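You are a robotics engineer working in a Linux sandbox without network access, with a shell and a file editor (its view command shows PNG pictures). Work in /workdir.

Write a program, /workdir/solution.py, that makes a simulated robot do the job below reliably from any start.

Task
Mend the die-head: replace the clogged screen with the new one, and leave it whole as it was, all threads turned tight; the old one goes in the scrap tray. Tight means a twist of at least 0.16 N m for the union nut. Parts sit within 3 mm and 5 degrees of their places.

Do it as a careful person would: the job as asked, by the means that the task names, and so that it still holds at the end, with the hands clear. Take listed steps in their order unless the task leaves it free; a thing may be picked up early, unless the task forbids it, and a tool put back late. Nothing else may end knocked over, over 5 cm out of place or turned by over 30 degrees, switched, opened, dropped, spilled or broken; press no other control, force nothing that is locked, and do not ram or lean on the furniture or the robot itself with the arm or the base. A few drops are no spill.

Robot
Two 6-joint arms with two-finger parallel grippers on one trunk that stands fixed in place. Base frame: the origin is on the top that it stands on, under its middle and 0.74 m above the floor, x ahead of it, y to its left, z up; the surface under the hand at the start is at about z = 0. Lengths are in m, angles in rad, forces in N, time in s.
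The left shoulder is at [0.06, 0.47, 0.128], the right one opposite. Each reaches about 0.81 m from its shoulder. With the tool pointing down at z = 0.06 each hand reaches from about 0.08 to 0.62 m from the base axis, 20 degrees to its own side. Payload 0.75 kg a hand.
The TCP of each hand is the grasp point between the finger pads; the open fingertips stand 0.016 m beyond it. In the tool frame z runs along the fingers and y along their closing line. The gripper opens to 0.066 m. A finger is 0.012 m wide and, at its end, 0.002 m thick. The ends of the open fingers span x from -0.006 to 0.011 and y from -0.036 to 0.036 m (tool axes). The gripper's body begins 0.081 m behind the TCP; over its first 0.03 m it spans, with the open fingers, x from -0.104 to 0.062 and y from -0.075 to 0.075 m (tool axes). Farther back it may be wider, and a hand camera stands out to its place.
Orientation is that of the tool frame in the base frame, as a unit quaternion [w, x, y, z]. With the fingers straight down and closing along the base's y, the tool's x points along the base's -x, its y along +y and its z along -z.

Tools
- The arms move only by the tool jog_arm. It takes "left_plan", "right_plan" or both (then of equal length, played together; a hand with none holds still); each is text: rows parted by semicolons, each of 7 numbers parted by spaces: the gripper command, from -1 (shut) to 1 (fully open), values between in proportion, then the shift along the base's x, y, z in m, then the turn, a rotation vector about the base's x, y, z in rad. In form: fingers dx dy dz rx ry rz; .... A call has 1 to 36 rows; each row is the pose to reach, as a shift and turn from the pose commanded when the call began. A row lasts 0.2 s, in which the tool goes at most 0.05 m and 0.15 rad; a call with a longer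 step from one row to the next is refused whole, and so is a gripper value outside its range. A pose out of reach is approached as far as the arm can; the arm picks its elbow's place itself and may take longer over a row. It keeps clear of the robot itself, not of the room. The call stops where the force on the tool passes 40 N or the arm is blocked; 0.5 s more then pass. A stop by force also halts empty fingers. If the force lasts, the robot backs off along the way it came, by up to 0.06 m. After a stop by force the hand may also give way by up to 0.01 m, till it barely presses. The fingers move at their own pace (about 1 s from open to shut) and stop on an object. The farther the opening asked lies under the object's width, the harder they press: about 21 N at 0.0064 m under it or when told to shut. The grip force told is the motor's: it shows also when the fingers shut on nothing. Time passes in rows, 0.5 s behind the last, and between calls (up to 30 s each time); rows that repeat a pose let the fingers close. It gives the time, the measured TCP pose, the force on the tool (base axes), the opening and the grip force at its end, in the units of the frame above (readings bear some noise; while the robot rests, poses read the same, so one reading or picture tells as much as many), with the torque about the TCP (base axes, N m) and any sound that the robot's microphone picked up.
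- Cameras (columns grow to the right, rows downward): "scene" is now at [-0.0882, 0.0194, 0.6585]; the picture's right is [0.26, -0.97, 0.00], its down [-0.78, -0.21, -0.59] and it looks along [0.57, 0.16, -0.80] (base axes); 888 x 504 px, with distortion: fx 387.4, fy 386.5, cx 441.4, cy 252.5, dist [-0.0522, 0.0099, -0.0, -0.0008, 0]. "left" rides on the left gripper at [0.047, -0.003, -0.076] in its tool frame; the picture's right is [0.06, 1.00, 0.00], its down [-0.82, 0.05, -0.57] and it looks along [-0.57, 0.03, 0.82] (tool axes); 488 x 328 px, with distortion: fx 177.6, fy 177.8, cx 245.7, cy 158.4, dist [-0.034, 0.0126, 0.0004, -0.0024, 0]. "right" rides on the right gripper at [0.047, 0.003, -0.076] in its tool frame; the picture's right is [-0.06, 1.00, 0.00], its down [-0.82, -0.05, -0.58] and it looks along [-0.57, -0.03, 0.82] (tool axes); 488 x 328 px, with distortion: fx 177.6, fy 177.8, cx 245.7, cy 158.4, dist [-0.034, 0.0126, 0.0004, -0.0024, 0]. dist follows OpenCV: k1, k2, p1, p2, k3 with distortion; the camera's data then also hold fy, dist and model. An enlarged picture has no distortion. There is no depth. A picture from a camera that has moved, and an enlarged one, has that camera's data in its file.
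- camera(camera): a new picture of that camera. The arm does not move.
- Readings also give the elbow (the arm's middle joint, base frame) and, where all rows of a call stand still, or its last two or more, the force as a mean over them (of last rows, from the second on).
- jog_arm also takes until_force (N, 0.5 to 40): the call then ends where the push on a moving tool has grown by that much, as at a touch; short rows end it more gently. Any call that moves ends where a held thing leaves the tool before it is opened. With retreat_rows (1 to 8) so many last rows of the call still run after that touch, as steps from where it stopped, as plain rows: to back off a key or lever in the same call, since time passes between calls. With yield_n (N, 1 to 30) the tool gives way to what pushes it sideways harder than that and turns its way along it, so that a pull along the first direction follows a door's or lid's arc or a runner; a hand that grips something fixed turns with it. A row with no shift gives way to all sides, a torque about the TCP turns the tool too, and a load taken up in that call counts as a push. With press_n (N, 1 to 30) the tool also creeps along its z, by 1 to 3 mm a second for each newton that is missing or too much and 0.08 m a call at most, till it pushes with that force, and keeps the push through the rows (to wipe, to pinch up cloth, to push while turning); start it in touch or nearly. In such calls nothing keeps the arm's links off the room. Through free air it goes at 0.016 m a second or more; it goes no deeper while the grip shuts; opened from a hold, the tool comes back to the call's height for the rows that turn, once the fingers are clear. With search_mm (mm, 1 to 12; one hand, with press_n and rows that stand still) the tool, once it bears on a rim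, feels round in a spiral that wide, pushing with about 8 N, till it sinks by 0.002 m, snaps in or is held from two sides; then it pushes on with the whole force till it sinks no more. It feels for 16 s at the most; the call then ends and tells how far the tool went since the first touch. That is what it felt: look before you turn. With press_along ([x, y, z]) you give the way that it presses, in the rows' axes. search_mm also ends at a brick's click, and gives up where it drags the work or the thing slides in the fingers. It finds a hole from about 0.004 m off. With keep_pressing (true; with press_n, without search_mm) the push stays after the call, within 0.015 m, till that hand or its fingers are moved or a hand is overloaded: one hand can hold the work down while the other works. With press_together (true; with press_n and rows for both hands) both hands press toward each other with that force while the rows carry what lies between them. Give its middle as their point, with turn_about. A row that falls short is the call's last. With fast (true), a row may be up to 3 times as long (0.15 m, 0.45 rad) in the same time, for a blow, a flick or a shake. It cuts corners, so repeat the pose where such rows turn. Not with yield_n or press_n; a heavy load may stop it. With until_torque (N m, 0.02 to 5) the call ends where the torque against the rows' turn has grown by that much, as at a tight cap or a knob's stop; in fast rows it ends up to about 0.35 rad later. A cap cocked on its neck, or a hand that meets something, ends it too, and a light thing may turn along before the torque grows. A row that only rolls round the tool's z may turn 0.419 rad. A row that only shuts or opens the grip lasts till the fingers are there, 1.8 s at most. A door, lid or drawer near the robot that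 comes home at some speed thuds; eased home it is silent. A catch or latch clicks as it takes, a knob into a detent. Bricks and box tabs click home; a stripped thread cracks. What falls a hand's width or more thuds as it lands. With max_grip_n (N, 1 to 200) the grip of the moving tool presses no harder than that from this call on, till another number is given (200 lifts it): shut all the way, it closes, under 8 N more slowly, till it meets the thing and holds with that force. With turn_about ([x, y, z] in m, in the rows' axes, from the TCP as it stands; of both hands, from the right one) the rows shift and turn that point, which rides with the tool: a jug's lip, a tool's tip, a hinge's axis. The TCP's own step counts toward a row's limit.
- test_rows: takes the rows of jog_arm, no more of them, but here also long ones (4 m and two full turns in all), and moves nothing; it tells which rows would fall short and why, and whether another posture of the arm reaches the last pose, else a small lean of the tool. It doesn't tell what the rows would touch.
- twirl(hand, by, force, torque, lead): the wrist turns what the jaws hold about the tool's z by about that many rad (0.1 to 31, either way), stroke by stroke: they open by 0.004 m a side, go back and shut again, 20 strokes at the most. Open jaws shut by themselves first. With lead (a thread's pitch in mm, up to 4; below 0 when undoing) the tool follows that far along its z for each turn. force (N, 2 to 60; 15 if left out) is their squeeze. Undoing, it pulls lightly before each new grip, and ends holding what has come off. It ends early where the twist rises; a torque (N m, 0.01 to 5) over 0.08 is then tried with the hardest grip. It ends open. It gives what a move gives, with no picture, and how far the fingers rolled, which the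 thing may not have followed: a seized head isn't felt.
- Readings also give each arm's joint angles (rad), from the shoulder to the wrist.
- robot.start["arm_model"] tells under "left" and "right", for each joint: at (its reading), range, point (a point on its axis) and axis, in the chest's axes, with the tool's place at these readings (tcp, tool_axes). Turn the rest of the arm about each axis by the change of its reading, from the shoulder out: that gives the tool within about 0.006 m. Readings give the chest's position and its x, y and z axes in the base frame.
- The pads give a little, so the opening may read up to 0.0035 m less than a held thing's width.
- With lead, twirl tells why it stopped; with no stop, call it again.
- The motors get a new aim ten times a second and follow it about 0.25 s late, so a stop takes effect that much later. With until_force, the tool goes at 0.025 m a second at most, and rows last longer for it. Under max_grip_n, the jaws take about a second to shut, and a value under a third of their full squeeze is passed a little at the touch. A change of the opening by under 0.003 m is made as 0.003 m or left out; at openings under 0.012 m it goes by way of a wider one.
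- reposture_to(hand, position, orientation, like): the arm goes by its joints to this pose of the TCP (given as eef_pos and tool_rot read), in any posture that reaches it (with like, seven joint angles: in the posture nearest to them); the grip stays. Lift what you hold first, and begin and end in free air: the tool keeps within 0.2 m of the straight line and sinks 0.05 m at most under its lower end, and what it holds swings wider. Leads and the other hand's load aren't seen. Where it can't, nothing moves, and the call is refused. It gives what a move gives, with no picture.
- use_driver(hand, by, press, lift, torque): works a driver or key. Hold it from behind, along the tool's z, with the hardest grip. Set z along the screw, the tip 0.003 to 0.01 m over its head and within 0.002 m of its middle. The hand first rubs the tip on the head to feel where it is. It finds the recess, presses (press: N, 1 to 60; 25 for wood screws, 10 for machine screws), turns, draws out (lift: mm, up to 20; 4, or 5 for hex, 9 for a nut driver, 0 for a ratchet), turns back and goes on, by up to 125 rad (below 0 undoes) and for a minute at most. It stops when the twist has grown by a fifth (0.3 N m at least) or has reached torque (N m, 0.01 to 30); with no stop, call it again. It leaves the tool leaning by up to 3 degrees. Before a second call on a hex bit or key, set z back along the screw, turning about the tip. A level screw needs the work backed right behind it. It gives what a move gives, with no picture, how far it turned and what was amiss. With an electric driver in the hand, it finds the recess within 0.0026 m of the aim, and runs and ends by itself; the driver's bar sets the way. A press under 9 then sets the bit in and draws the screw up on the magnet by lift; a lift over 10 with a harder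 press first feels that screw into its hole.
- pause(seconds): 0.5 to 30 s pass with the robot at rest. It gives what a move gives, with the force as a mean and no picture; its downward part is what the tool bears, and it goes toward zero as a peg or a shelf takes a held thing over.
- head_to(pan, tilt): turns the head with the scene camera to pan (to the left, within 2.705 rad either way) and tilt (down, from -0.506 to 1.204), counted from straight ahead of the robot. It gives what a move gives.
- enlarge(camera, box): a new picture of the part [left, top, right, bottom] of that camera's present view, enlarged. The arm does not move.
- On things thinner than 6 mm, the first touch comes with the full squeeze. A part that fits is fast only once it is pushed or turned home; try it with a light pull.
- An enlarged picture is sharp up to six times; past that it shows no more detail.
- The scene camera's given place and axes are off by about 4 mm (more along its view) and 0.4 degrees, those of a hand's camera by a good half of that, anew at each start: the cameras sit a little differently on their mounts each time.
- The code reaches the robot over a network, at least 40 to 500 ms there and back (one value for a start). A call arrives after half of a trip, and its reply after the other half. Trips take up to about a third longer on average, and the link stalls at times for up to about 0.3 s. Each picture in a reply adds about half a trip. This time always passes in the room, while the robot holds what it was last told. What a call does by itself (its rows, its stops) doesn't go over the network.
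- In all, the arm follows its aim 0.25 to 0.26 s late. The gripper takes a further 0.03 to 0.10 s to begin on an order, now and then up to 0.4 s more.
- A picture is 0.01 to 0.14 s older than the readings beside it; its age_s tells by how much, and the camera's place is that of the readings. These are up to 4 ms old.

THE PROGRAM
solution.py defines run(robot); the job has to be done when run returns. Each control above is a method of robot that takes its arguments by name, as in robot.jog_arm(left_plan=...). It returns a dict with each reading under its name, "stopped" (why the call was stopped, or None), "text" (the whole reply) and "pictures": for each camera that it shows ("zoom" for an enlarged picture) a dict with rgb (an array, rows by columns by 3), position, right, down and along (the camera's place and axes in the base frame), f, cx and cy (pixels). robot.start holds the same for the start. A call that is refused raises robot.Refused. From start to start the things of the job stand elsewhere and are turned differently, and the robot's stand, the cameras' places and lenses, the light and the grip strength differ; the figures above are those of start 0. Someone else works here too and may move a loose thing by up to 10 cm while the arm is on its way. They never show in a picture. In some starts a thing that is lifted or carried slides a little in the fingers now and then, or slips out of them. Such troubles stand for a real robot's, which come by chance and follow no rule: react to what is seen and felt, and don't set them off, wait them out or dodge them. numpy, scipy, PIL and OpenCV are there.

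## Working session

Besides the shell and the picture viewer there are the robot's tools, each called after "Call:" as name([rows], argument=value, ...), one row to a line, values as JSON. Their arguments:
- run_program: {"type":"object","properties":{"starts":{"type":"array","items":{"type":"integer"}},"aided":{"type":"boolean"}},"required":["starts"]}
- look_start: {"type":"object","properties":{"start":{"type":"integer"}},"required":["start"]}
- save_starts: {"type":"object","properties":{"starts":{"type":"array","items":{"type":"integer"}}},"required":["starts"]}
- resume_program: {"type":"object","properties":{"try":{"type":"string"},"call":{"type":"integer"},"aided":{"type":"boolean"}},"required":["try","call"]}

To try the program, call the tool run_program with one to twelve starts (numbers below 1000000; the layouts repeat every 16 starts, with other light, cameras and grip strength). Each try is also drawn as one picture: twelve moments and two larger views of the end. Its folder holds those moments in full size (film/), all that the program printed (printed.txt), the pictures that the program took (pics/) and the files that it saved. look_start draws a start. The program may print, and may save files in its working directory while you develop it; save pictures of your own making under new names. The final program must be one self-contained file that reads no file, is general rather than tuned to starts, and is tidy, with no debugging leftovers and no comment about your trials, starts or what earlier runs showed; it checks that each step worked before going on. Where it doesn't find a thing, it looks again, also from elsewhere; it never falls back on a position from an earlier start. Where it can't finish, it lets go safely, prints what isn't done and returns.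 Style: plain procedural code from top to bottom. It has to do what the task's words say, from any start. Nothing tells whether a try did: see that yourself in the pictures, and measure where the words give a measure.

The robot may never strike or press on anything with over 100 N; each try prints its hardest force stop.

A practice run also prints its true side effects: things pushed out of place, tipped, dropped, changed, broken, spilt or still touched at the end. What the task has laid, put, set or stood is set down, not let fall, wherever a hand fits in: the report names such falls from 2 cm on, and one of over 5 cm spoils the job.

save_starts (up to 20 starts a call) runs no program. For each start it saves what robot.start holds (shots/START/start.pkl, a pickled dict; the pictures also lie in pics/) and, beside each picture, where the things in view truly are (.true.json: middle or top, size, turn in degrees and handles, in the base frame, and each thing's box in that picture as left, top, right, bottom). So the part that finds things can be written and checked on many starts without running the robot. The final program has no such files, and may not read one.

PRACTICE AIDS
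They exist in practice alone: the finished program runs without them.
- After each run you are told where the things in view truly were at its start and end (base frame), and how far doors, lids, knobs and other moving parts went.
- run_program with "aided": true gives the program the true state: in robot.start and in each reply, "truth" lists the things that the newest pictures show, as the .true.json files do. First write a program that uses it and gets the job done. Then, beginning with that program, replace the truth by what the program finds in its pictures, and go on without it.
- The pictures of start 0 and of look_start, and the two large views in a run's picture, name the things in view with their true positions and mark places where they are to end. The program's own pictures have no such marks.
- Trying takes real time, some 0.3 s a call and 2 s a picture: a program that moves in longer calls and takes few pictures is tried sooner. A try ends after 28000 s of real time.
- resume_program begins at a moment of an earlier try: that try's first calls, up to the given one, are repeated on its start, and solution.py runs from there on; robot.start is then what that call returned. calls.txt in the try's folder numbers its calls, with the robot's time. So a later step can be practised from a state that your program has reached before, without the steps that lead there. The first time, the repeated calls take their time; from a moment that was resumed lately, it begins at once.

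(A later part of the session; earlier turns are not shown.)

```bash
cd /workdir; cat src/a_head.py src/b_kin.py src/c_move.py src/d_view.py
```

```text
"""Change the screen of the die-head.

From the bottom up the die-head is: stand, screen, breaker plate, strand die, and the
union nut over them all. The left hand takes it apart and puts it together; the right
hand fetches the new screen. The arms' own readings are some degrees and millimetres
off, so every grip and every placing is aimed by fitting outlines to the hand's pictures.
"""
from functools import partial
from itertools import product
from types import SimpleNamespace

import cv2
import numpy as np
from scipy.spatial.distance import cdist
from scipy.spatial.transform import Rotation

UP = np.array([0.0, 0.0, 1.0])
LEVEL = np.eye(3)

# The robot. Places on the hand are in the tool frame; balls are x, y, z and radius.
JOINTS = [0, 1, 3, 4, 5, 6]
REST_POSTURE = [0.0, -0.35, 0.0, 1.96, 0.0, 1.5, 0.0]
LINK, HAND_LENGTH, FULL_OPENING = 0.303, 0.2, 0.066
PINCH = np.array([0.0043, 0.0, 0.016])
FINGER = np.array([[-0.0139, 0.0038, -0.014], [-0.0004, -0.0003, 0.016], [0.0094, -0.0003, 0.016],
                   [0.0094, 0.001, 0.016], [0.0148, 0.0171, -0.014]])
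HAND_BALLS = np.array(
    [[x, side * y, z, radius] for side in (-1, 1) for x, y, z, radius in
     [(0.004, 0.037, 0.007, 0.009), (0, 0.046, -0.016, 0.016), (-0.005, 0.052, -0.05, 0.028), (0, 0.05, -0.105, 0.04)]]
    + [[0.05, 0, -0.088, 0.033], [-0.07, 0, -0.115, 0.04], [0, 0, -0.15, 0.045], [0, 0, -0.2, 0.045]])
CLOSE_UP = [98, 0, 392, 198]
LEANS, UTMOST_LEAN = np.arange(0, 0.65, 0.1), 0.7
MARGIN, HOVER = 0.025, 0.035
WORK_AREA = np.array([[-0.2, -0.68], [0.8, 0.68]])

# What is in the way is kept as upright posts: x, y, top and radius.
MAST = np.array([[0, 0, 0.02, 0.06]] + [[-0.25 * height, 0, height, 0.03] for height in np.arange(0.04, 0.55, 0.04)])
TABLE = np.array([0, 0, 0.005, 9])

# The turned parts, with their outer and inner profiles as (radius, height) from the foot up.
RECESS = [(0.0139, 0), (0.0127, 0.0012), (0.0127, 0.0055)]
DISC = SimpleNamespace(
    profile=[(0.019, 0), (0.019, 0.0152), (0.0182, 0.016), (0.012, 0.016), (0.012, 0.0198), (0.0108, 0.021)],
    hollow=RECESS, height=0.021, grip_height=0.006, waist=0.008, width=0.038, weight=1.4, overlap=0.005)
DIE = SimpleNamespace(
    profile=[(0.019, 0), (0.019, 0.0112), (0.0182, 0.012), (0.01, 0.012), (0.01, 0.03), (0.006, 0.034)],
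    hollow=RECESS, height=0.034, grip_height=0.017, waist=0.021, width=0.02, weight=1.4, overlap=0.005)
NUT = SimpleNamespace(
    profile=[(0.0275, 0), (0.0275, 0.0613), (0.0269, 0.062), (0.011, 0.062)],
    hollow=[(0.0225, 0), (0.0225, 0.05)], height=0.062, grip_height=0.042, waist=0.035, width=0.055, weight=5.5, overlap=0.07)
BOSS = [(0.04, 0.016), (0.022, 0.018), (0.022, 0.034), (0.012, 0.039)]
NUT_HOME, NUT_FREE, PITCH = 0.022, 0.03, 0.002
STROKE, TIGHT = 3.2, 0.2
SLAB_HEIGHT, TRAY_FLOOR, TRAY_WALL = 0.012, 0.004, 0.004
LEAFLET_FOOT = np.array([[0.096, 0.21, 0], [0.096, -0.21, 0], [-0.096, -0.21, 0], [-0.096, 0.21, 0]])
LEAFLET_BOARD = np.array([[0.096, 0.21, 0], [0.096, -0.21, 0], [-0.055, -0.21, 0.265], [-0.055, 0.21, 0.265]])

# Hues, as the logarithms of red and of blue over green, less those of the table.
HUES = {"wood": (-0.02, 0), "paper": (-0.11, 0.2), "teal": (-0.65, 0.31), "red": (0.6, 0.2), "green": (-0.45, 0.07)}



class Mishap(Exception):
    """An attempt has not worked, and is worth making again."""


class Trouble(Exception):
    """A step cannot be done."""


# ---------------------------------------------------------------- kinematics

def turn(vector):
    return Rotation.from_rotvec(vector).as_matrix()


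def turn_between(new, old):
    return Rotation.from_matrix(new @ old.T).as_rotvec()


def norm(vector):
    return np.linalg.norm(vector, axis=-1)


def righting(axis):
    """The rotation vector that stands an axis upright."""
    across = np.cross(axis, UP)
    return across * np.arctan2(norm(across), axis[2]) / (norm(across) + 1e-12)


def pointing_down(heading, lean=0.0):
    """Tool axes with the fingers down, leaning ahead along the heading."""
    return turn(heading * UP) @ turn([0, -lean, 0]) @ np.diag([-1.0, 1.0, -1.0])


def forward(arm, q):
    """The tool's place and axes, the Jacobian and the joints' places at these angles."""
    axes, shift, spindles, joints = np.eye(3), arm.chest, [], []
    for spindle, point, step in zip(arm.spindles, arm.points, turn(arm.spindles * (q - arm.at)[:, None])):
        spindles.append(axes @ spindle)
        joints.append(axes @ point + shift)
        shift = shift + axes @ (point - step @ point)
        axes = axes @ step
    tcp, spindles, joints = axes @ arm.tcp + shift, np.array(spindles), np.array(joints)
    return tcp, axes @ arm.tool_axes, np.hstack([np.cross(spindles, tcp - joints), spindles]).T, joints


def inverse(arm, place, axes, q):
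    """Joint angles near q that bring the tool to a pose, or as near to it as they can."""
    for _ in range(40):
        tcp, tool_axes, jacobian, _ = forward(arm, q)
        miss = np.r_[place - tcp, turn_between(axes, tool_axes)]
        if abs(miss).max() < 1e-5:
            break
        step = np.linalg.solve(jacobian.T @ jacobian + 1e-4 * np.eye(6), jacobian.T @ miss)
        q = np.clip(q + step * min(1, 0.5 / abs(step).max()), *arm.limits.T)
    return q


def make_arm(robot, hand):
    model = robot.start["arm_model"][hand]
    spindles = np.array(model["axis"])[JOINTS]
    arm = SimpleNamespace(
        robot=robot, hand=hand, chest=np.array(robot.start["chest position"]),
        spindles=spindles / norm(spindles)[:, None], points=np.array(model["point"])[JOINTS],
        at=np.array(model["at"])[JOINTS], limits=np.array(model["range"])[JOINTS],
        tcp=np.array(model["tcp"]), tool_axes=Rotation.from_matrix(np.array(model["tool_axes"]).T).as_matrix(),
        rise=0.0, twist=np.zeros(3), doubt=0.1, grip=1.0, held=None, hold=None, load=0.0, stickiness=np.ones((2, 6)))
    arm.shoulder = arm.chest + arm.points[1]
    take_readings(arm, robot.start)
    arm.order = idle_order(arm)
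    picture = robot.start["pictures"][hand]
    arm.eye = arm.read_axes.T @ (picture["position"] - arm.read_place)
    arm.eye_axes = arm.read_axes.T @ camera_axes(picture)
    return arm


def take_readings(arm, reply):
    q = np.array(reply[arm.hand + "_joint angles"])[JOINTS]
    tcp, _, jacobian, _ = forward(arm, q)
    arm.q = q + np.linalg.pinv(jacobian[:3]) @ (reply[arm.hand + "_eef_pos"] - tcp)
    arm.read_place, arm.read_axes = forward(arm, arm.q)[:2]
    arm.opening = reply[arm.hand + "_opening"]
    arm.reply = reply


def heading_to(arm, place):
    return np.arctan2(place[1] - arm.shoulder[1], place[0] - arm.shoulder[0])


def tool_pose(arm):
    """Where the tool is, with its true height and tilt. The tilt's error turns with the waist."""
    waist = turn(heading_to(arm, arm.read_place) * UP)
    return arm.read_place + arm.rise * UP, turn(waist @ arm.twist) @ arm.read_axes


def as_read(arm, place, axes):
    """What the motors will read when the tool is at this pose."""
    waist = turn(heading_to(arm, place) * UP)
    return place - arm.rise * UP, turn(-waist @ arm.twist) @ axes


def to_tool(arm, pose):
    place, axes = tool_pose(arm)
    return (pose[0] - place) @ axes, axes.T @ pose[1]


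def from_tool(arm, pose):
    place, axes = tool_pose(arm)
    return place + axes @ pose[0], axes @ pose[1]


# ---------------------------------------------------------------- moving

def send(arm, poses):
    """Play poses, given as the motors read them."""
    for first in range(0, len(poses), 36):
        chunk = poses[first:first + 36]
        rows = [np.r_[arm.grip, place - arm.order[0], turn_between(axes, arm.order[1])] for place, axes in chunk]
        plan = "; ".join(" ".join(f"{value:.6f}" for value in row) for row in rows)
        take_readings(arm, arm.robot.jog_arm(**{arm.hand + "_plan": plan}))
        arm.order = chunk[-1]
        stopped = arm.reply["stopped"] or ""
        lost = arm.held and (arm.opening < 0.008 or "left the tool" in stopped)
        if lost:
            arm.load = 0.0
        if stopped:
            arm.order = idle_order(arm)
        if stopped or lost:
            raise Mishap(f"the {arm.held.name} has slipped from the hand" if lost else stopped)


def line(start, end, step, angle=0.12):
    """Poses on the straight way from one pose to another, the first left out."""
    shift, swing = end[0] - start[0], turn_between(end[1], start[1])
    count = int(max(1, np.ceil(norm(shift) / step), np.ceil(norm(swing) / angle)))
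    return [(start[0] + shift * k / count, turn(swing * k / count) @ start[1]) for k in range(1, count + 1)]


def arc(arm, start, end, count=8):
    """Poses on the way from one pose to another that swings round the shoulder, the first left out."""
    swing = heading_to(arm, end[0]) - heading_to(arm, start[0])
    back = turn(-swing * UP)
    shift, tilt = arm.shoulder + back @ (end[0] - arm.shoulder) - start[0], turn_between(back @ end[1], start[1])
    poses = []
    for share in np.arange(1, count + 1) / count:
        waist = turn(share * swing * UP)
        poses.append((arm.shoulder + waist @ (start[0] + share * shift - arm.shoulder), waist @ turn(share * tilt) @ start[1]))
    return poses


def sag_and_friction(arm, place):
    """How far each joint hangs off its aim, and how far it trails the aim when it moves."""
    reach = norm((place - arm.shoulder)[:2])
    shoulder = 0.051 * reach - 0.0038
    burden = arm.load * np.array([0, 0.0037 * reach, 0.00075, 0, 0, 0])
    sag = -np.array([0, shoulder, 0.0092, 0, 0, 0]) - burden
    return sag, np.array([0.0043, 0.6 * shoulder, 0.007, 0.002, 0.001, 0.003]) + 0.2 * burden


def idle_order(arm):
    """The aim at which the arm stays where it is."""
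    return forward(arm, arm.q + sag_and_friction(arm, arm.read_place)[0])[:2]


def move(arm, poses, step=0.03, free=False):
    """Go through true poses on straight lines, aiming beyond them by the joints' sag and friction.

    A move through free air also teaches how sticky each joint is, either way."""
    here, q, aims = tool_pose(arm), arm.q, [arm.order]
    lead = inverse(arm, *arm.order, q) - q - sag_and_friction(arm, here[0])[0]
    resting, last_way = q, np.zeros(6)
    for start, end in zip([here] + poses, poses):
        for place, axes in line(start, end, step):
            q = inverse(arm, *as_read(arm, place, axes), q)
            sag, friction = sag_and_friction(arm, place)
            way = np.sign(q - resting) * (abs(q - resting) > 0.0012)
            back, forth = arm.stickiness * friction
            lead = np.select([way < 0, way > 0], [-back, forth], np.clip(lead, -back, forth))
            resting, last_way = np.where(way, q, resting), np.where(way, way, last_way)
            aims += line(aims[-1], forward(arm, q + sag + lead)[:2], 0.048, 0.145)
    before = arm.q  # DEV
    send(arm, aims[1:])
    dev_move(arm, before, q, last_way, sag, friction, lead, free)  # DEV
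    if free:
        shortfall = np.clip(last_way * (q - arm.q) / friction, -1, 1)
        arm.stickiness = np.clip(arm.stickiness + 0.35 * shortfall * [last_way < 0, last_way > 0], 0, 2.5)


def settle(arm, place, axes, within):
    """Go to a true pose and correct until the tool is there."""
    for _ in range(5):
        move(arm, [(place, axes)], 0.005, free=True)
        miss = place - tool_pose(arm)[0]
        dbg("   settle", miss * 1000)  # DEV
        if norm(miss[:2]) < within and abs(miss[2]) < 1.5 * within:
            break


def set_fingers(arm, opening):
    arm.grip = float(np.clip(2 * opening / FULL_OPENING - 1, -1, 1))
    send(arm, [arm.order] * 3)


def rest_pose(arm):
    heading = 0.3 * np.sign(arm.shoulder[1])
    return arm.shoulder * [1, 1, 0] + turn(heading * UP) @ [0.26, 0, 0.22], pointing_down(heading)


def anchor(arm):
    """Aim the arm at its rest pose outright, so that the aim that later rows start from is known."""
    place, axes = rest_pose(arm)
    x, y, z, w = Rotation.from_matrix(axes).as_quat().tolist()
    take_readings(arm, arm.robot.reposture_to(hand=arm.hand, position=place.tolist(), orientation=[w, x, y, z], like=REST_POSTURE))
    arm.order = idle_order(arm) if arm.reply["stopped"] else (place, axes)


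# ---------------------------------------------------------------- pictures

def camera_axes(picture):
    return Rotation.from_matrix(np.array([picture["right"], picture["down"], picture["along"]]).T).as_matrix()


def make_view(picture, eye, axes):
    """A picture freed of distortion, with the camera's pose and a mask of its usable part."""
    lens = np.array([[picture["f"], 0, picture["cx"]], [0, picture.get("fy", picture["f"]), picture["cy"]], [0, 0, 1]])
    rgb = np.asarray(picture["rgb"], np.float32)
    usable = np.zeros(rgb.shape[:2], np.uint8)
    usable[3:-3, 3:-3] = 1
    if picture.get("dist") is not None:
        maps = cv2.initUndistortRectifyMap(lens, np.array(picture["dist"]), None, lens, usable.shape[::-1], cv2.CV_32FC1)
        rgb, usable = cv2.remap(rgb, *maps, cv2.INTER_CUBIC), cv2.remap(usable, *maps, cv2.INTER_NEAREST)
    rgb = np.maximum(cv2.GaussianBlur(rgb, (0, 0), 0.7), 0)
    return SimpleNamespace(rgb=rgb, tones=np.sqrt(rgb + 10), usable=usable, lens=lens, eye=eye, axes=axes)


def project(view, points):
    seen = (points - view.eye) @ view.axes @ view.lens.T
    return seen[..., :2] / np.maximum(seen[..., 2:], 0.005)


def on_level(view, pixels, height):
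    """Where the rays through these pixels meet a level plane."""
    pixels = np.asarray(pixels, float)
    rays = np.concatenate([pixels, np.ones_like(pixels[..., :1])], -1) @ np.linalg.inv(view.lens).T @ view.axes.T
    return view.eye + rays * (height - view.eye[2]) / rays[..., 2:]


def sample(image, pixels, mode=cv2.INTER_LINEAR):
    pixels = np.clip(pixels, -10, 5000).astype(np.float32)
    return cv2.remap(image, pixels[..., 0], pixels[..., 1], mode)


def hull_of(view, points):
    return cv2.convexHull(np.clip(project(view, points), -9000, 9000).astype(np.int32))


def without(view, bodies):
    """The view with what lies behind these bodies, each a set of points, masked out."""
    usable = view.usable.copy()
    for points in bodies:
        cv2.fillConvexPoly(usable, hull_of(view, points), 0)
    return SimpleNamespace(**{**vars(view), "usable": cv2.erode(usable, np.ones((7, 7)))})
```

```bash
cd /workdir; cat src/e_fit.py src/f_bench.py
```

```text
# ---------------------------------------------------------------- fitting outlines
# An outline is an array with one row for each edge point, in the thing's own frame: the point,
# the edge's direction, the outward direction, and the change of colour that is expected
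# outward across it (zero where any edge will do).

def edge_rows(points, along, outward, cue=(0, 0, 0)):
    return np.hstack(np.broadcast_arrays(points, along, outward, np.asarray(cue, float)))


def straight_edge(start, end, outward, count, cue=(0, 0, 0)):
    start, end = np.asarray(start), np.asarray(end)
    return edge_rows(start + np.linspace(0.06, 0.94, count)[:, None] * (end - start), end - start, outward, cue)


def spokes(count):
    angles = np.linspace(0, 2 * np.pi, count, endpoint=False)
    return np.stack([np.cos(angles), np.sin(angles), np.zeros(count)], -1)


def round_edge(radius, height, count=48, cue=(0, 0, 0)):
    return edge_rows(spokes(count) * radius + height * UP, np.cross(UP, spokes(count)), spokes(count), cue)


def in_sight(points, eye, profile, hollow=((0, 0),)):
    """Which points are not hidden from the eye by a turned body with these profiles."""
    rays = points[:, None] + np.geomspace(0.0005, 0.07, 30)[:, None] * ((eye - points) / norm(eye - points)[:, None])[:, None]
    outer, inner = (np.interp(rays[..., 2], *np.array(each).T[::-1], 0, 0) for each in (profile, hollow))
    return ~((inner + 0.0001 < norm(rays[..., :2])) & (norm(rays[..., :2]) < outer - 0.0001)).any(1)


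def part_outline(shape, eye):
    """The visible rims and flanks of a turned part."""
    rows = [round_edge(radius, height) for radius, height in shape.hollow + shape.profile]
    for (radius, low), (next_radius, high) in zip(shape.profile, shape.profile[1:]):
        if radius == next_radius and high - low > 0.01 and norm(eye[:2]) > 1.3 * radius:
            for side in (-1, 1):
                angle = np.arctan2(eye[1], eye[0]) + side * np.arccos(radius / norm(eye[:2]))
                out = np.array([np.cos(angle), np.sin(angle), 0])
                rows.append(straight_edge(out * radius + low * UP, out * radius + high * UP, out, int((high - low) / 0.003)))
    rows = np.vstack(rows)
    return rows[in_sight(rows[:, :3], eye, shape.profile, shape.hollow)]


def slab_outline(half, bevel, cue, eye):
    """The outermost edges of an oblong slab, as seen from the eye."""
    rows = []
    for out, (reach, length) in zip(spokes(4), [half, half[::-1]] * 2):
        edges = [(reach, bevel), (reach, SLAB_HEIGHT - bevel), (reach - bevel, SLAB_HEIGHT)]
        reach, level = max(edges, key=lambda edge: (edge[0] - eye @ out) / (eye[2] - edge[1]))
        middle, along = out * reach + level * UP, np.cross(UP, out) * length
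        rows.append(straight_edge(middle - along, middle + along, out, 30, cue))
    return np.vstack(rows)


def stand_outline(eye):
    flange = round_edge(0.04, 0.016, 60, (-0.6, 0.6, 0.5))
    flange[flange[:, 6:9] @ eye > 0.04, 2] = SLAB_HEIGHT
    rows = np.vstack([slab_outline((0.075, 0.065), 0.0015, (0.85, -0.1, -0.5), eye), flange])
    return rows[in_sight(rows[:, :3], eye, BOSS[1:])]


def finger_corners(arm, side):
    """In the tool frame: a finger's far edge, the corners of its tip, and its outer edge."""
    return (FINGER + [0, arm.opening / 2, 0]) * [1, side, 1]


def finger_outline(arm):
    rows = []
    for side in (-1, 1):
        corners = finger_corners(arm, side)
        for first, out in ((0, [-1, -side, 0]), (1, [0, -side, 1]), (3, [1, 0, 1])):
            rows.append(straight_edge(corners[first], corners[first + 1], out, 15, (0.58, 0.58, 0.58)))
    return np.vstack(rows)


def edge_normals(view, rows, place, axes):
    """The edge points in the picture, and the outward normals there."""
    points = place + rows[:, :3] @ axes.T
    pixels = project(view, points)
    along = project(view, points + 1e-3 * rows[:, 3:6] @ axes.T) - pixels
    outward = project(view, points + 1e-3 * rows[:, 6:9] @ axes.T) - pixels
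    normals = along[:, ::-1] * [1, -1] / (norm(along)[:, None] + 1e-12)
    return pixels, normals * np.sign((normals * outward).sum(1))[:, None]


def match_edges(view, rows, place, axes, reach):
    """For each edge point the clearest edge of the picture within reach (pixels) across it."""
    pixels, normals = edge_normals(view, rows, place, axes)
    steps = np.arange(-np.ceil(2 * reach) - 1, np.ceil(2 * reach) + 2) / 2
    track = pixels[:, None] + normals[:, None] * steps[:, None]
    slope = np.gradient(sample(view.tones, track), 0.5, axis=1)
    along = normals[:, None, ::-1] * [1, -1]
    askew = norm(sample(view.tones, track + along) - sample(view.tones, track - along)) > 0.8 * norm(slope) + 0.15
    cue = rows[:, None, 9:]
    strength = np.where(cue.any(2), (slope * cue).sum(2), norm(slope)) * (1 - 0.4 * (steps / steps[-1]) ** 2)
    usable = sample(view.usable, track, cv2.INTER_NEAREST) > 0
    before, middle, after = strength[:, :-2], strength[:, 1:-1], strength[:, 2:]
    peaks = np.where((middle > before) & (middle >= after) & (usable & ~askew)[:, 1:-1], middle, 0)
    best = np.arange(len(rows)), peaks.argmax(1)
    bend = np.minimum(before[best] - 2 * middle[best] + after[best], -1e-6)
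    offset = steps[1:-1][best[1]] + np.clip(0.25 * (before[best] - after[best]) / bend, -0.5, 0.5)
    seen = usable[:, len(steps) // 2]
    weight = np.clip((peaks[best] - 0.06) / 0.25, 0, 1)
    return rows[seen, :3], (pixels + normals * offset[:, None])[seen], normals[seen], weight[seen]


def fit_outline(view, outline, pose, slack, angle):
    """Shift and turn a pose until the outline lies on the picture's edges.

    slack tells how far each of the six freedoms may be off, in the thing's axes, and angle how far
    away edges are sought at first. Gives the pose and the share of the outline that is borne out."""
    place, axes = pose
    stiffness = np.diag(1 / np.square(slack))
    for reach in np.geomspace(angle * view.lens[0, 0], 1.5, 5):
        points, edges, normals, weight = match_edges(view, outline((view.eye - place) @ axes), place, axes, reach)
        nudged = np.array([points + 1e-5 * unit for unit in LEVEL] + [points + 1e-5 * np.cross(unit, points) for unit in LEVEL])
        for _ in range(4):
            pixels = project(view, place + points @ axes.T)
            slopes = ((project(view, place + nudged @ axes.T) - pixels) * normals).sum(2) / 1e-5
            miss = ((edges - pixels) * normals).sum(1)
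            trusted = slopes * weight / (max(0.4, 0.2 * reach) ** 2 + miss ** 2) / 4
            back = np.r_[(pose[0] - place) @ axes, turn_between(pose[1], axes) @ axes]
            step = np.linalg.solve(stiffness + trusted @ slopes.T, stiffness @ back + trusted @ miss)
            place, axes = place + axes @ step[:3], axes @ turn(step[3:])
    return (place, axes), weight[abs(miss) < 0.8].sum() / max(30, len(weight))


def likely_places(view, outline, pose, radius, grain, count):
    """The places on the pose's level, within a radius, where the outline best lies on edges."""
    place, axes = pose
    blur = max(0.5, 0.5 * grain * view.lens[0, 0] / norm(place - view.eye))
    tones = cv2.GaussianBlur(view.tones, (0, 0), blur)
    slopes = [np.gradient(tones, axis=axis) * np.hypot(blur, 1.2) for axis in (1, 0)]
    tiles = int(np.ceil(radius / grain / 10))
    steps = (np.arange(20 * tiles) - 10 * tiles) * grain
    places = place + np.stack(np.meshgrid(steps, steps, [0.0], indexing="ij"), -1)[:, :, 0]
    score = np.zeros(places.shape[:2], np.float32)
    for row, column in np.ndindex(tiles, tiles):
        tile = np.s_[20 * row:20 * row + 20, 20 * column:20 * column + 20]
        spots = places[tile].reshape(-1, 3)
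        rows = outline((view.eye - spots.mean(0)) @ axes)
        nx, ny = edge_normals(view, rows, spots.mean(0), axes)[1].T[:, :, None]
        pixels = project(view, spots[:, None] + rows[:, :3] @ axes.T)
        gx, gy = (sample(slope, pixels) for slope in slopes)
        across, along = gx * nx + gy * ny, gx * ny - gy * nx
        strength = np.where(rows[:, 9:].any(1), (across * rows[:, 9:]).sum(2), norm(across)) - 2 * norm(along)
        usable = sample(view.usable, pixels, cv2.INTER_NEAREST)
        borne = (np.clip(strength / 0.25, 0, 1) * usable).sum(1) / np.maximum(usable.sum(1), 0.6 * len(rows))
        score[tile] = borne.reshape(20, 20)
    score[norm(places - place) > radius] = 0
    peaks = (score == cv2.dilate(score, np.ones((5, 5)))) & (score > 0)
    return places[peaks][np.argsort(-score[peaks])[:count]]


def best_fit(view, outline, poses, slack, angle):
    """The best fit from among several first guesses, and its support."""
    fits = [fit_outline(view, outline, pose, slack, angle) for pose in poses]
    return max(fits, key=lambda fit: fit[1], default=(None, 0.0))


# ---------------------------------------------------------------- the things on the bench

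def make_slab(name, hue, half, outline):
    return SimpleNamespace(name=name, hue=hue, half=np.array(half), outline=outline, place=np.zeros(3), axes=LEVEL)


def make_tray(name, hue, cue):
    return make_slab(name, hue, (0.08, 0.1), partial(slab_outline, (0.08, 0.1), 0.0005, cue))


def make_part(name, shape, seat, tint):
    """seat is the height of its foot on the stand; tint, the logarithms of red over blue and of its brightness."""
    return SimpleNamespace(name=name, shape=shape, seat=seat, tint=tint, outline=partial(part_outline, shape),
                           place=seat * UP, axes=LEVEL, mounted=True, astray=False)


def make_bench(robot):
    bench = SimpleNamespace(
        robot=robot, left=make_arm(robot, "left"), right=make_arm(robot, "right"),
        stand=make_slab("die-head", "teal", (0.075, 0.065), stand_outline),
        scrap=make_tray("scrap tray", "red", (-0.3, 0.9, 0.1)),
        spares=make_tray("spares tray", "green", (0.9, -0.2, 0)),
        old=make_part("clogged screen", DISC, 0.034, (0.15, -1.2)),
        new=make_part("new screen", DISC, 0.034, (1.1, -0.6)),
        plate=make_part("breaker plate", DISC, 0.05, (0.1, -0.25)),
        die=make_part("strand die", DIE, 0.066, (1.3, -0.5)),
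        nut=make_part("union nut", NUT, NUT_FREE, (0.0, -0.85)),
        gaze=None, first_view=None, table=None, bare=None, leaflet=np.zeros((0, 3)), current=None, running_twists=[])
    bench.nut.place = NUT_HOME * UP
    bench.new.place, bench.new.mounted = None, False
    bench.arms = [bench.left, bench.right]
    bench.slabs = [bench.stand, bench.scrap, bench.spares]
    bench.parts = [bench.old, bench.new, bench.plate, bench.die, bench.nut]
    return bench


def standing(bench):
    """The parts whose places are known and that are not in a hand."""
    return [part for part in bench.parts if part.place is not None and all(arm.held is not part for arm in bench.arms)]


def note_slab(bench, slab, place, axes):
    """Note where the stand or a tray is. What is mounted on the stand goes with it."""
    for part in bench.parts:
        if part.mounted and slab is bench.stand:
            part.place = part.place + place * [1, 1, 0] - slab.place
    slab.place, slab.axes = place * [1, 1, 0], turn(np.arctan2(axes[1, 0], axes[0, 0]) * UP)


def beyond_edge(slab, places):
    """How far places lie outside a slab's edge; below zero inside it."""
    return (abs((places - slab.place) @ slab.axes)[..., :2] - slab.half).max(-1)


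def inland(bench, places):
    """How far places lie within the table's edge."""
    return np.array([cv2.pointPolygonTest(bench.table, (x, y), True) for x, y, _ in places])


def ground(bench, place):
    """The height of what a part would stand on at this place."""
    if beyond_edge(bench.stand, place) < 0:
        return SLAB_HEIGHT
    return TRAY_FLOOR if min(beyond_edge(tray, place) for tray in (bench.scrap, bench.spares)) < 0 else 0.0


def is_vacant(bench, part, place):
    """Whether the middle of a part can be at this place, for the stand's boss and the other parts."""
    tops = [summit(other) for other in standing(bench) if other is not part and not other.astray]
    apart = place - np.array(tops + [bench.stand.place + BOSS[-1][1] * UP])
    return ((norm(apart[:, :2]) > 0.028) | (apart[:, 2] > -part.shape.overlap)).all()


def rims(shape, pose):
    return pose[0] + np.vstack([radius * spokes(16) + height * UP for radius, height in shape.profile]) @ pose[1].T


def sink(shape, axes):
    """How far below the middle of its foot a tilted part reaches."""
    return -rims(shape, (np.zeros(3), axes))[:, 2].min()


def waist_of(shape, pose):
    return pose[0] + shape.waist * pose[1][:, 2]


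def summit(part):
    """The place over a part's middle at the height of its highest point."""
    pose = part.place, part.axes
    return np.r_[waist_of(part.shape, pose)[:2], rims(part.shape, pose)[:, 2].max()]


def is_upright(axes):
    return axes[2, 2] > np.cos(0.07)


def is_seated(bench, part):
    miss = part.place - bench.stand.place - part.seat * UP
    return part.mounted and norm(miss[:2]) < 0.0025 and miss[2] < 0.0015 and part.axes[2, 2] > np.cos(0.045)
```

```bash
cd /workdir; cat src/g_scene.py src/g_sight.py
```

```text
# ---------------------------------------------------------------- looking over the table

def scene_view(robot, about=None):
    """The scene camera's view, or an enlarged part of it about a place."""
    picture = robot.camera(camera="scene")["pictures"]["scene"]
    view = make_view(picture, np.array(picture["position"]), camera_axes(picture))
    if about is not None:
        size = np.array(view.usable.shape[::-1])
        middle = np.clip(project(view, about), size / 6, size * 5 / 6)
        box = np.r_[middle - size / 6, middle + size / 6].round().astype(int).tolist()
        picture = robot.enlarge(camera="scene", box=box)["pictures"]["zoom"]
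        view = make_view(picture, np.array(picture["position"]), camera_axes(picture))
    dev_scene(picture)  # DEV
    return view


def table_grid(step):
    xs, ys = (np.arange(low, high, step) for low, high in WORK_AREA.T)
    return np.stack(np.meshgrid(xs, ys, [0.0]), -1).reshape(-1, 3)


def hue_masks(view):
    logs = np.log(view.rgb + 8)
    warm = sample(logs, project(view, table_grid(0.02))[None])[0]
    wood = np.median(warm[(warm[:, 0] > warm[:, 1] - 0.03) & (warm[:, 1] > warm[:, 2] + 0.1)], axis=0)
    hue = (logs - wood)[..., [0, 2]] - (logs - wood)[..., [1]] * [1, 0.92]
    nearest = np.argmin([norm((hue - each) * [1, 2]) for each in HUES.values()], axis=0)
    masks = {name: (nearest == index) & (view.usable > 0) for index, name in enumerate(HUES)}
    masks["paper"] &= logs[..., 1] > wood[1] - 0.6
    masks["wood"] &= logs[..., 1] > wood[1] - 1.0
    return {name: mask.astype(np.uint8) for name, mask in masks.items()}


def patches(mask):
    """The borders of a mask's patches, the largest first."""
    mask = cv2.morphologyEx(mask, cv2.MORPH_OPEN, np.ones((3, 3)))
    borders = cv2.findContours(mask, cv2.RETR_EXTERNAL, cv2.CHAIN_APPROX_NONE)[0]
    return [border[:, 0] for border in sorted(borders, key=cv2.contourArea, reverse=True)]


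def find_leaflet(view, paper, wood):
    """Points on the leaflet, found by laying its silhouette over what is paper."""
    worth = cv2.resize(paper - wood.astype(np.float32), None, fx=0.25, fy=0.25, interpolation=cv2.INTER_AREA)

    def placed(corners, guess):
        return corners @ turn(guess[2] * UP).T + np.r_[guess[:2], 0]

    def covered(guess):
        cover = np.zeros(worth.shape, np.uint8)
        for face in project(view, placed(np.array([LEAFLET_FOOT, LEAFLET_BOARD]), guess)):
            cv2.fillConvexPoly(cover, (4 * np.clip(face, -9000, 9000) - 6).astype(np.int32), 1, shift=4)
        return worth[cover > 0].sum()

    def climb(guess):
        for step in (0.08, 0.04, 0.04, 0.02, 0.02, 0.02, 0.01, 0.01, 0.01, 0.005, 0.005):
            moves = np.diag([step, step, 3 * step])
            guess = max([guess, *(guess + moves), *(guess - moves)], key=covered)
        return guess

    pixels = np.argwhere(worth > 0.9)[:, ::-1] * 4
    if len(pixels) < 60:
        return np.zeros((0, 3))
    middle = np.median(on_level(view, pixels, 0.02), axis=0)[:2]
    best = max((climb(np.r_[middle, yaw]) for yaw in np.arange(12) * np.pi / 6), key=covered)
    board = placed(LEAFLET_BOARD, best)
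    points = np.linspace(np.linspace(board[0], board[1], 17), np.linspace(board[3], board[2], 17), 13)
    return np.vstack([*points, placed(LEAFLET_FOOT, best)])


def find_slab(view, mask, slab):
    """The pose of the stand or of a tray, from the patches of its hue."""
    guesses = []
    for border in patches(mask)[:6]:
        middle, size, angle = cv2.minAreaRect(on_level(view, border, SLAB_HEIGHT / 2)[:, :2].astype(np.float32))
        if 0.08 < max(size) < 0.3:
            guesses += [(np.r_[middle, 0], turn(np.radians(angle + more) * UP)) for more in (0, 90)]
    pose, support = best_fit(view, slab.outline, guesses, [0.03, 0.03, 0.02, 1e-4, 1e-4, 0.3], 0.02)
    dbg("scene", slab.name, pose and pose[0] * 1000, round(support, 2))  # DEV
    return (on_level(view, project(view, pose[0]), 0), pose[1]) if support > 0.65 else None


def survey(bench, view):
    """Find the stand, the trays, the leaflet and the bare table in a view. Tells whether all were there."""
    masks = hue_masks(view)
    table = np.zeros_like(view.usable)
    for border in patches(masks["wood"])[:1]:
        hull = cv2.convexHull(border)[:, 0]
        cv2.fillConvexPoly(table, hull, 1)
        bench.table = on_level(view, hull, 0)[:, :2].clip(*WORK_AREA).astype(np.float32)
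    cv2.fillConvexPoly(table, hull_of(view, np.vstack([post[:3] + post[3] * spokes(12) for post in MAST])), 0)
    bench.leaflet = find_leaflet(view, masks["paper"] & table, masks["wood"])
    if len(bench.leaflet):
        cv2.fillConvexPoly(table, hull_of(view, bench.leaflet), 0)
    bare = cv2.morphologyEx((masks["wood"] | masks["paper"]) & table, cv2.MORPH_CLOSE, np.ones((9, 9)))
    grid = table_grid(0.015)
    about = project(view, grid[:, None] + 0.035 * np.vstack([spokes(8), [0, 0, 0]]))
    bench.bare = grid[sample(bare, about, cv2.INTER_NEAREST).all(1)]
    for slab in bench.slabs:
        pose = find_slab(view, masks[slab.hue] & table, slab)
        if pose is None:
            return False
        note_slab(bench, slab, *pose)
    return True


def past_the_parts(bench, view):
    """The view with the parts masked out whose places are known."""
    bodies = [rims(part.shape, (part.place, part.axes)) for part in standing(bench) if not part.astray]
    return without(view, [points for points in bodies if ((points - view.eye) @ view.axes[:, 2]).min() > 0.02])


def changes(bench):
    """The places on the table that look otherwise than at first, and where no part is known to be."""
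    bench.robot.head_to(**bench.gaze)
    view, first = past_the_parts(bench, scene_view(bench.robot)), bench.first_view
    swing = view.lens @ view.axes.T @ first.axes @ np.linalg.inv(first.lens)
    before = cv2.warpPerspective(first.tones, swing, view.usable.shape[::-1], borderMode=cv2.BORDER_REPLICATE)
    before *= np.median(view.tones / before, axis=(0, 1))
    changed = (norm(view.tones - before) > 1.0).astype(np.uint8) & view.usable
    borders = patches(cv2.morphologyEx(changed, cv2.MORPH_CLOSE, np.ones((3, 3))))
    places = [on_level(view, border.mean(0), SLAB_HEIGHT) for border in borders if cv2.contourArea(border) > 25]
    dbg("changes", np.array(places) * 1000, [cv2.contourArea(b) for b in borders])  # DEV
    return [place for place, depth in zip(places, inland(bench, places)) if depth > -0.01]


def spot_part(bench, part, about, radius):
    """Find a loose part with the scene camera. Tells whether it was there."""
    view = scene_view(bench.robot, about)
    places = likely_places(view, part.outline, (np.r_[about[:2], TRAY_FLOOR], LEVEL), radius, 0.0015, 12)
    guesses = [(place, LEVEL) for place in places]
    pose, support = best_fit(view, part.outline, guesses, [0.005, 0.005, 1e-4, 0.01, 0.01, 1e-4], 0.004)
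    dbg("spot", part.name, pose and pose[0] * 1000, round(support, 2))  # DEV
    if support > 0.5:
        part.place, part.axes = on_level(view, project(view, pose[0]), ground(bench, pose[0])), LEVEL
    return support > 0.5


# ---------------------------------------------------------------- looking with a hand's camera

def look(arm, box=CLOSE_UP):
    """A view in the tool frame."""
    if box is None:
        picture = arm.robot.camera(camera=arm.hand)["pictures"][arm.hand]
    else:
        picture = arm.robot.enlarge(camera=arm.hand, box=box)["pictures"]["zoom"]
    dev_look(arm, picture)  # DEV
    return make_view(picture, arm.eye, arm.eye_axes)


def past_the_hand(arm, view):
    """The view in the base frame, with the fingers and what they hold masked out."""
    bodies = [rims(arm.held.shape, arm.hold)] if arm.held else []
    for side in (-1, 1):
        rays = finger_corners(arm, side) - view.eye
        rays /= rays @ view.axes[:, 2:]
        rays[[0, -1]] += 8 * (rays[[0, -1]] - rays[[1, -2]])
        bodies.append(view.eye + rays)
    view = without(view, bodies)
    view.eye, view.axes = from_tool(arm, (view.eye, view.axes))
    return view


def sight_fingers(arm):
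    """Find where the camera truly sits from the fingers in its picture."""
    rows = finger_outline(arm)
    guesses = [(np.array([x, y, 0]), LEVEL) for x in (-0.005, 0, 0.005) for y in (-0.005, 0, 0.005)]
    pose, support = best_fit(look(arm), lambda eye: rows, guesses, [0.01] * 3 + [1e-5] * 3, 0.08)
    dbg("fingers", arm.hand, pose[0] * 1000, round(support, 2))  # DEV
    if support > 0.6:
        arm.eye = arm.eye - pose[0]
    return support > 0.6


def level_by(arm, pose, height):
    """Correct the hand's tilt and height by a thing that stands flat at a known height. Gives the thing's pose."""
    seen, waist = to_tool(arm, pose), turn(heading_to(arm, arm.read_place) * UP)
    arm.twist = turn_between(turn(righting(pose[1][:, 2]) @ waist) @ turn(arm.twist), LEVEL)
    arm.rise += height - from_tool(arm, seen)[0][2]
    arm.doubt = max(0.005, arm.doubt / 3)
    return from_tool(arm, seen)


def sight_slab(bench, arm, view, slab, radius=0.015):
    """Find the stand or a tray near where it was last seen. Tells whether it was there."""
    view = past_the_parts(bench, past_the_hand(arm, view))
    places = [slab.place, *likely_places(view, slab.outline, (slab.place, slab.axes), radius, 0.004, 3)]
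    slack = [0.02, 0.02, 0.005, arm.doubt, arm.doubt, 0.1]
    pose, support = best_fit(view, slab.outline, [(place, slab.axes) for place in places], slack, 0.06)
    if support < 0.65:
        dbg("no slab", slab.name, support)  # DEV
        return False
    note_slab(bench, slab, *level_by(arm, pose, 0))
    dbg("  slab", slab.name, slab.place * 1000, "rise %.1f" % (arm.rise * 1000), np.degrees(arm.twist), round(support, 2))  # DEV
    return True


def has_tint(bench, view, part, pose):
    """Whether what is seen at a pose is tinted like this part, or nearly."""
    cover = cv2.fillConvexPoly(np.zeros_like(view.usable), hull_of(view, rims(part.shape, pose)), 1) & view.usable
    if not cover.any():
        return False
    red, green, blue = np.log(view.rgb[cover > 0] + 8).T
    light = np.log(np.percentile(view.rgb[view.usable > 0].max(1), 75) + 8)
    tint = np.array([np.percentile(red - blue, 70), np.median(green) - light])
    return norm(tint - part.tint) < min(norm(tint - other.tint) for other in bench.parts) + 0.3


def likeliest(bench, view, part, fits):
    """The fit that is most likely this part: well borne out, in full view, of its tint, and where no other thing is."""
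    best, most = (None, 0.0), 0.0
    for pose, support in sorted(fits, key=lambda fit: -fit[1]):
        if support > most and is_vacant(bench, part, waist_of(part.shape, pose)):
            support *= min(1, sample(view.usable, project(view, rims(part.shape, pose))[None], cv2.INTER_NEAREST).mean() / 0.6)
            worth = support * (1 if has_tint(bench, view, part, pose) else 0.8)
            if worth > most:
                best, most = (pose, support), worth
    return best


def rummage(bench, view, part, about, radius, steps):
    """The best fit near a place of a part that may be tilted any way, tried in so many steps to a half turn."""
    tilts = [tilt * spokes(max(1, round(2 * steps * np.sin(tilt)))) for tilt in np.linspace(0, np.pi, steps + 1)]
    fits = []
    for axes in turn(np.vstack(tilts)):
        foot = about - part.shape.waist * axes[:, 2] * [1, 1, 0] + sink(part.shape, axes) * UP
        for place in likely_places(view, part.outline, (foot, axes), radius, 0.002, 2):
            fits.append(fit_outline(view, part.outline, (place, axes), [0.003] * 3 + [0.1, 0.1, 1e-4], 0.025))
    pose, support = likeliest(bench, view, part, fits)  # DEV
    dbg("rummage", part.name, about * 1000, pose and (pose[0] * 1000, np.round(pose[1][:, 2] * 100)), round(support, 2))  # DEV
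    return likeliest(bench, view, part, fits)


def note_part(bench, arm, part, pose):
    """Note where a part is. One that rests on the table shows how high the hand truly is, and upright how it is tilted."""
    lowest = min(rims(part.shape, pose), key=lambda point: point[2])
    float_height = lowest[2] - ground(bench, pose[0] if is_upright(part.axes) else lowest)
    if part.mounted or abs(float_height) > 0.01 + 0.1 * arm.doubt:
        part.place, part.axes = pose
    elif is_upright(part.axes):
        part.place, part.axes = level_by(arm, pose, ground(bench, pose[0]))
    else:
        arm.rise -= float_height
        part.place, part.axes = pose[0] - float_height * UP, pose[1]


def sight_part(bench, arm, view, part, radius=0.01):
    """Find a part near where it was last seen, and standing as it did. Tells whether it was there."""
    if part.mounted and not sight_slab(bench, arm, view, bench.stand, radius):
        return False
    view, flat = past_the_hand(arm, view), is_upright(part.axes) and not part.mounted
    if part.mounted and is_upright(part.axes):
        guesses = [(part.place + lift * UP, LEVEL) for lift in (0, -0.002, 0.002, 0.005)]
    else:
        guesses = [(place, part.axes) for place in likely_places(view, part.outline, (part.place, part.axes), radius, 0.0015, 8)]
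    slack = [0.005] * 3 + [arm.doubt if flat else 0.03] * 2 + [1e-4]
    pose, support = likeliest(bench, view, part, [fit_outline(view, part.outline, guess, slack, 0.02) for guess in guesses])
    if support < 0.35 or (support < 0.5 and norm(pose[0] - part.place) > 0.01):
        dbg("no part", part.name, support)  # DEV
        return False
    note_part(bench, arm, part, pose)
    dbg("  part", part.name, part.place * 1000, np.degrees(part.axes[:2, 2]), "rise %.1f" % (arm.rise * 1000), np.degrees(arm.twist), round(support, 2))  # DEV
    return True


def sight_held(arm, view):
    """Find how the held part sits between the fingers, in which it may have slid or swung."""
    foot, axes = arm.hold
    for swings, slides, enough in (((0, -0.1, 0.1), (0, 0.004), 0.55), (np.arange(-0.9, 1, 0.1), (0, 0.004, 0.008, 0.012), 0.35)):
        guesses = [(PINCH + turn([0, swing, 0]) @ (foot - PINCH - slide * axes[:, 2]), turn([0, swing, 0]) @ axes)
                   for swing in swings for slide in slides]
        pose, support = best_fit(view, arm.held.outline, guesses, [0.005] * 3 + [0.06, 0.06, 1e-4], 0.025)
        dbg("  held", pose[0] * 1000, np.degrees(pose[1][:2, 2]), round(support, 2), arm.opening)  # DEV
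        if support > enough:
            arm.hold = pose
            return
    raise Mishap(f"the {arm.held.name} is not seen in the hand")
```

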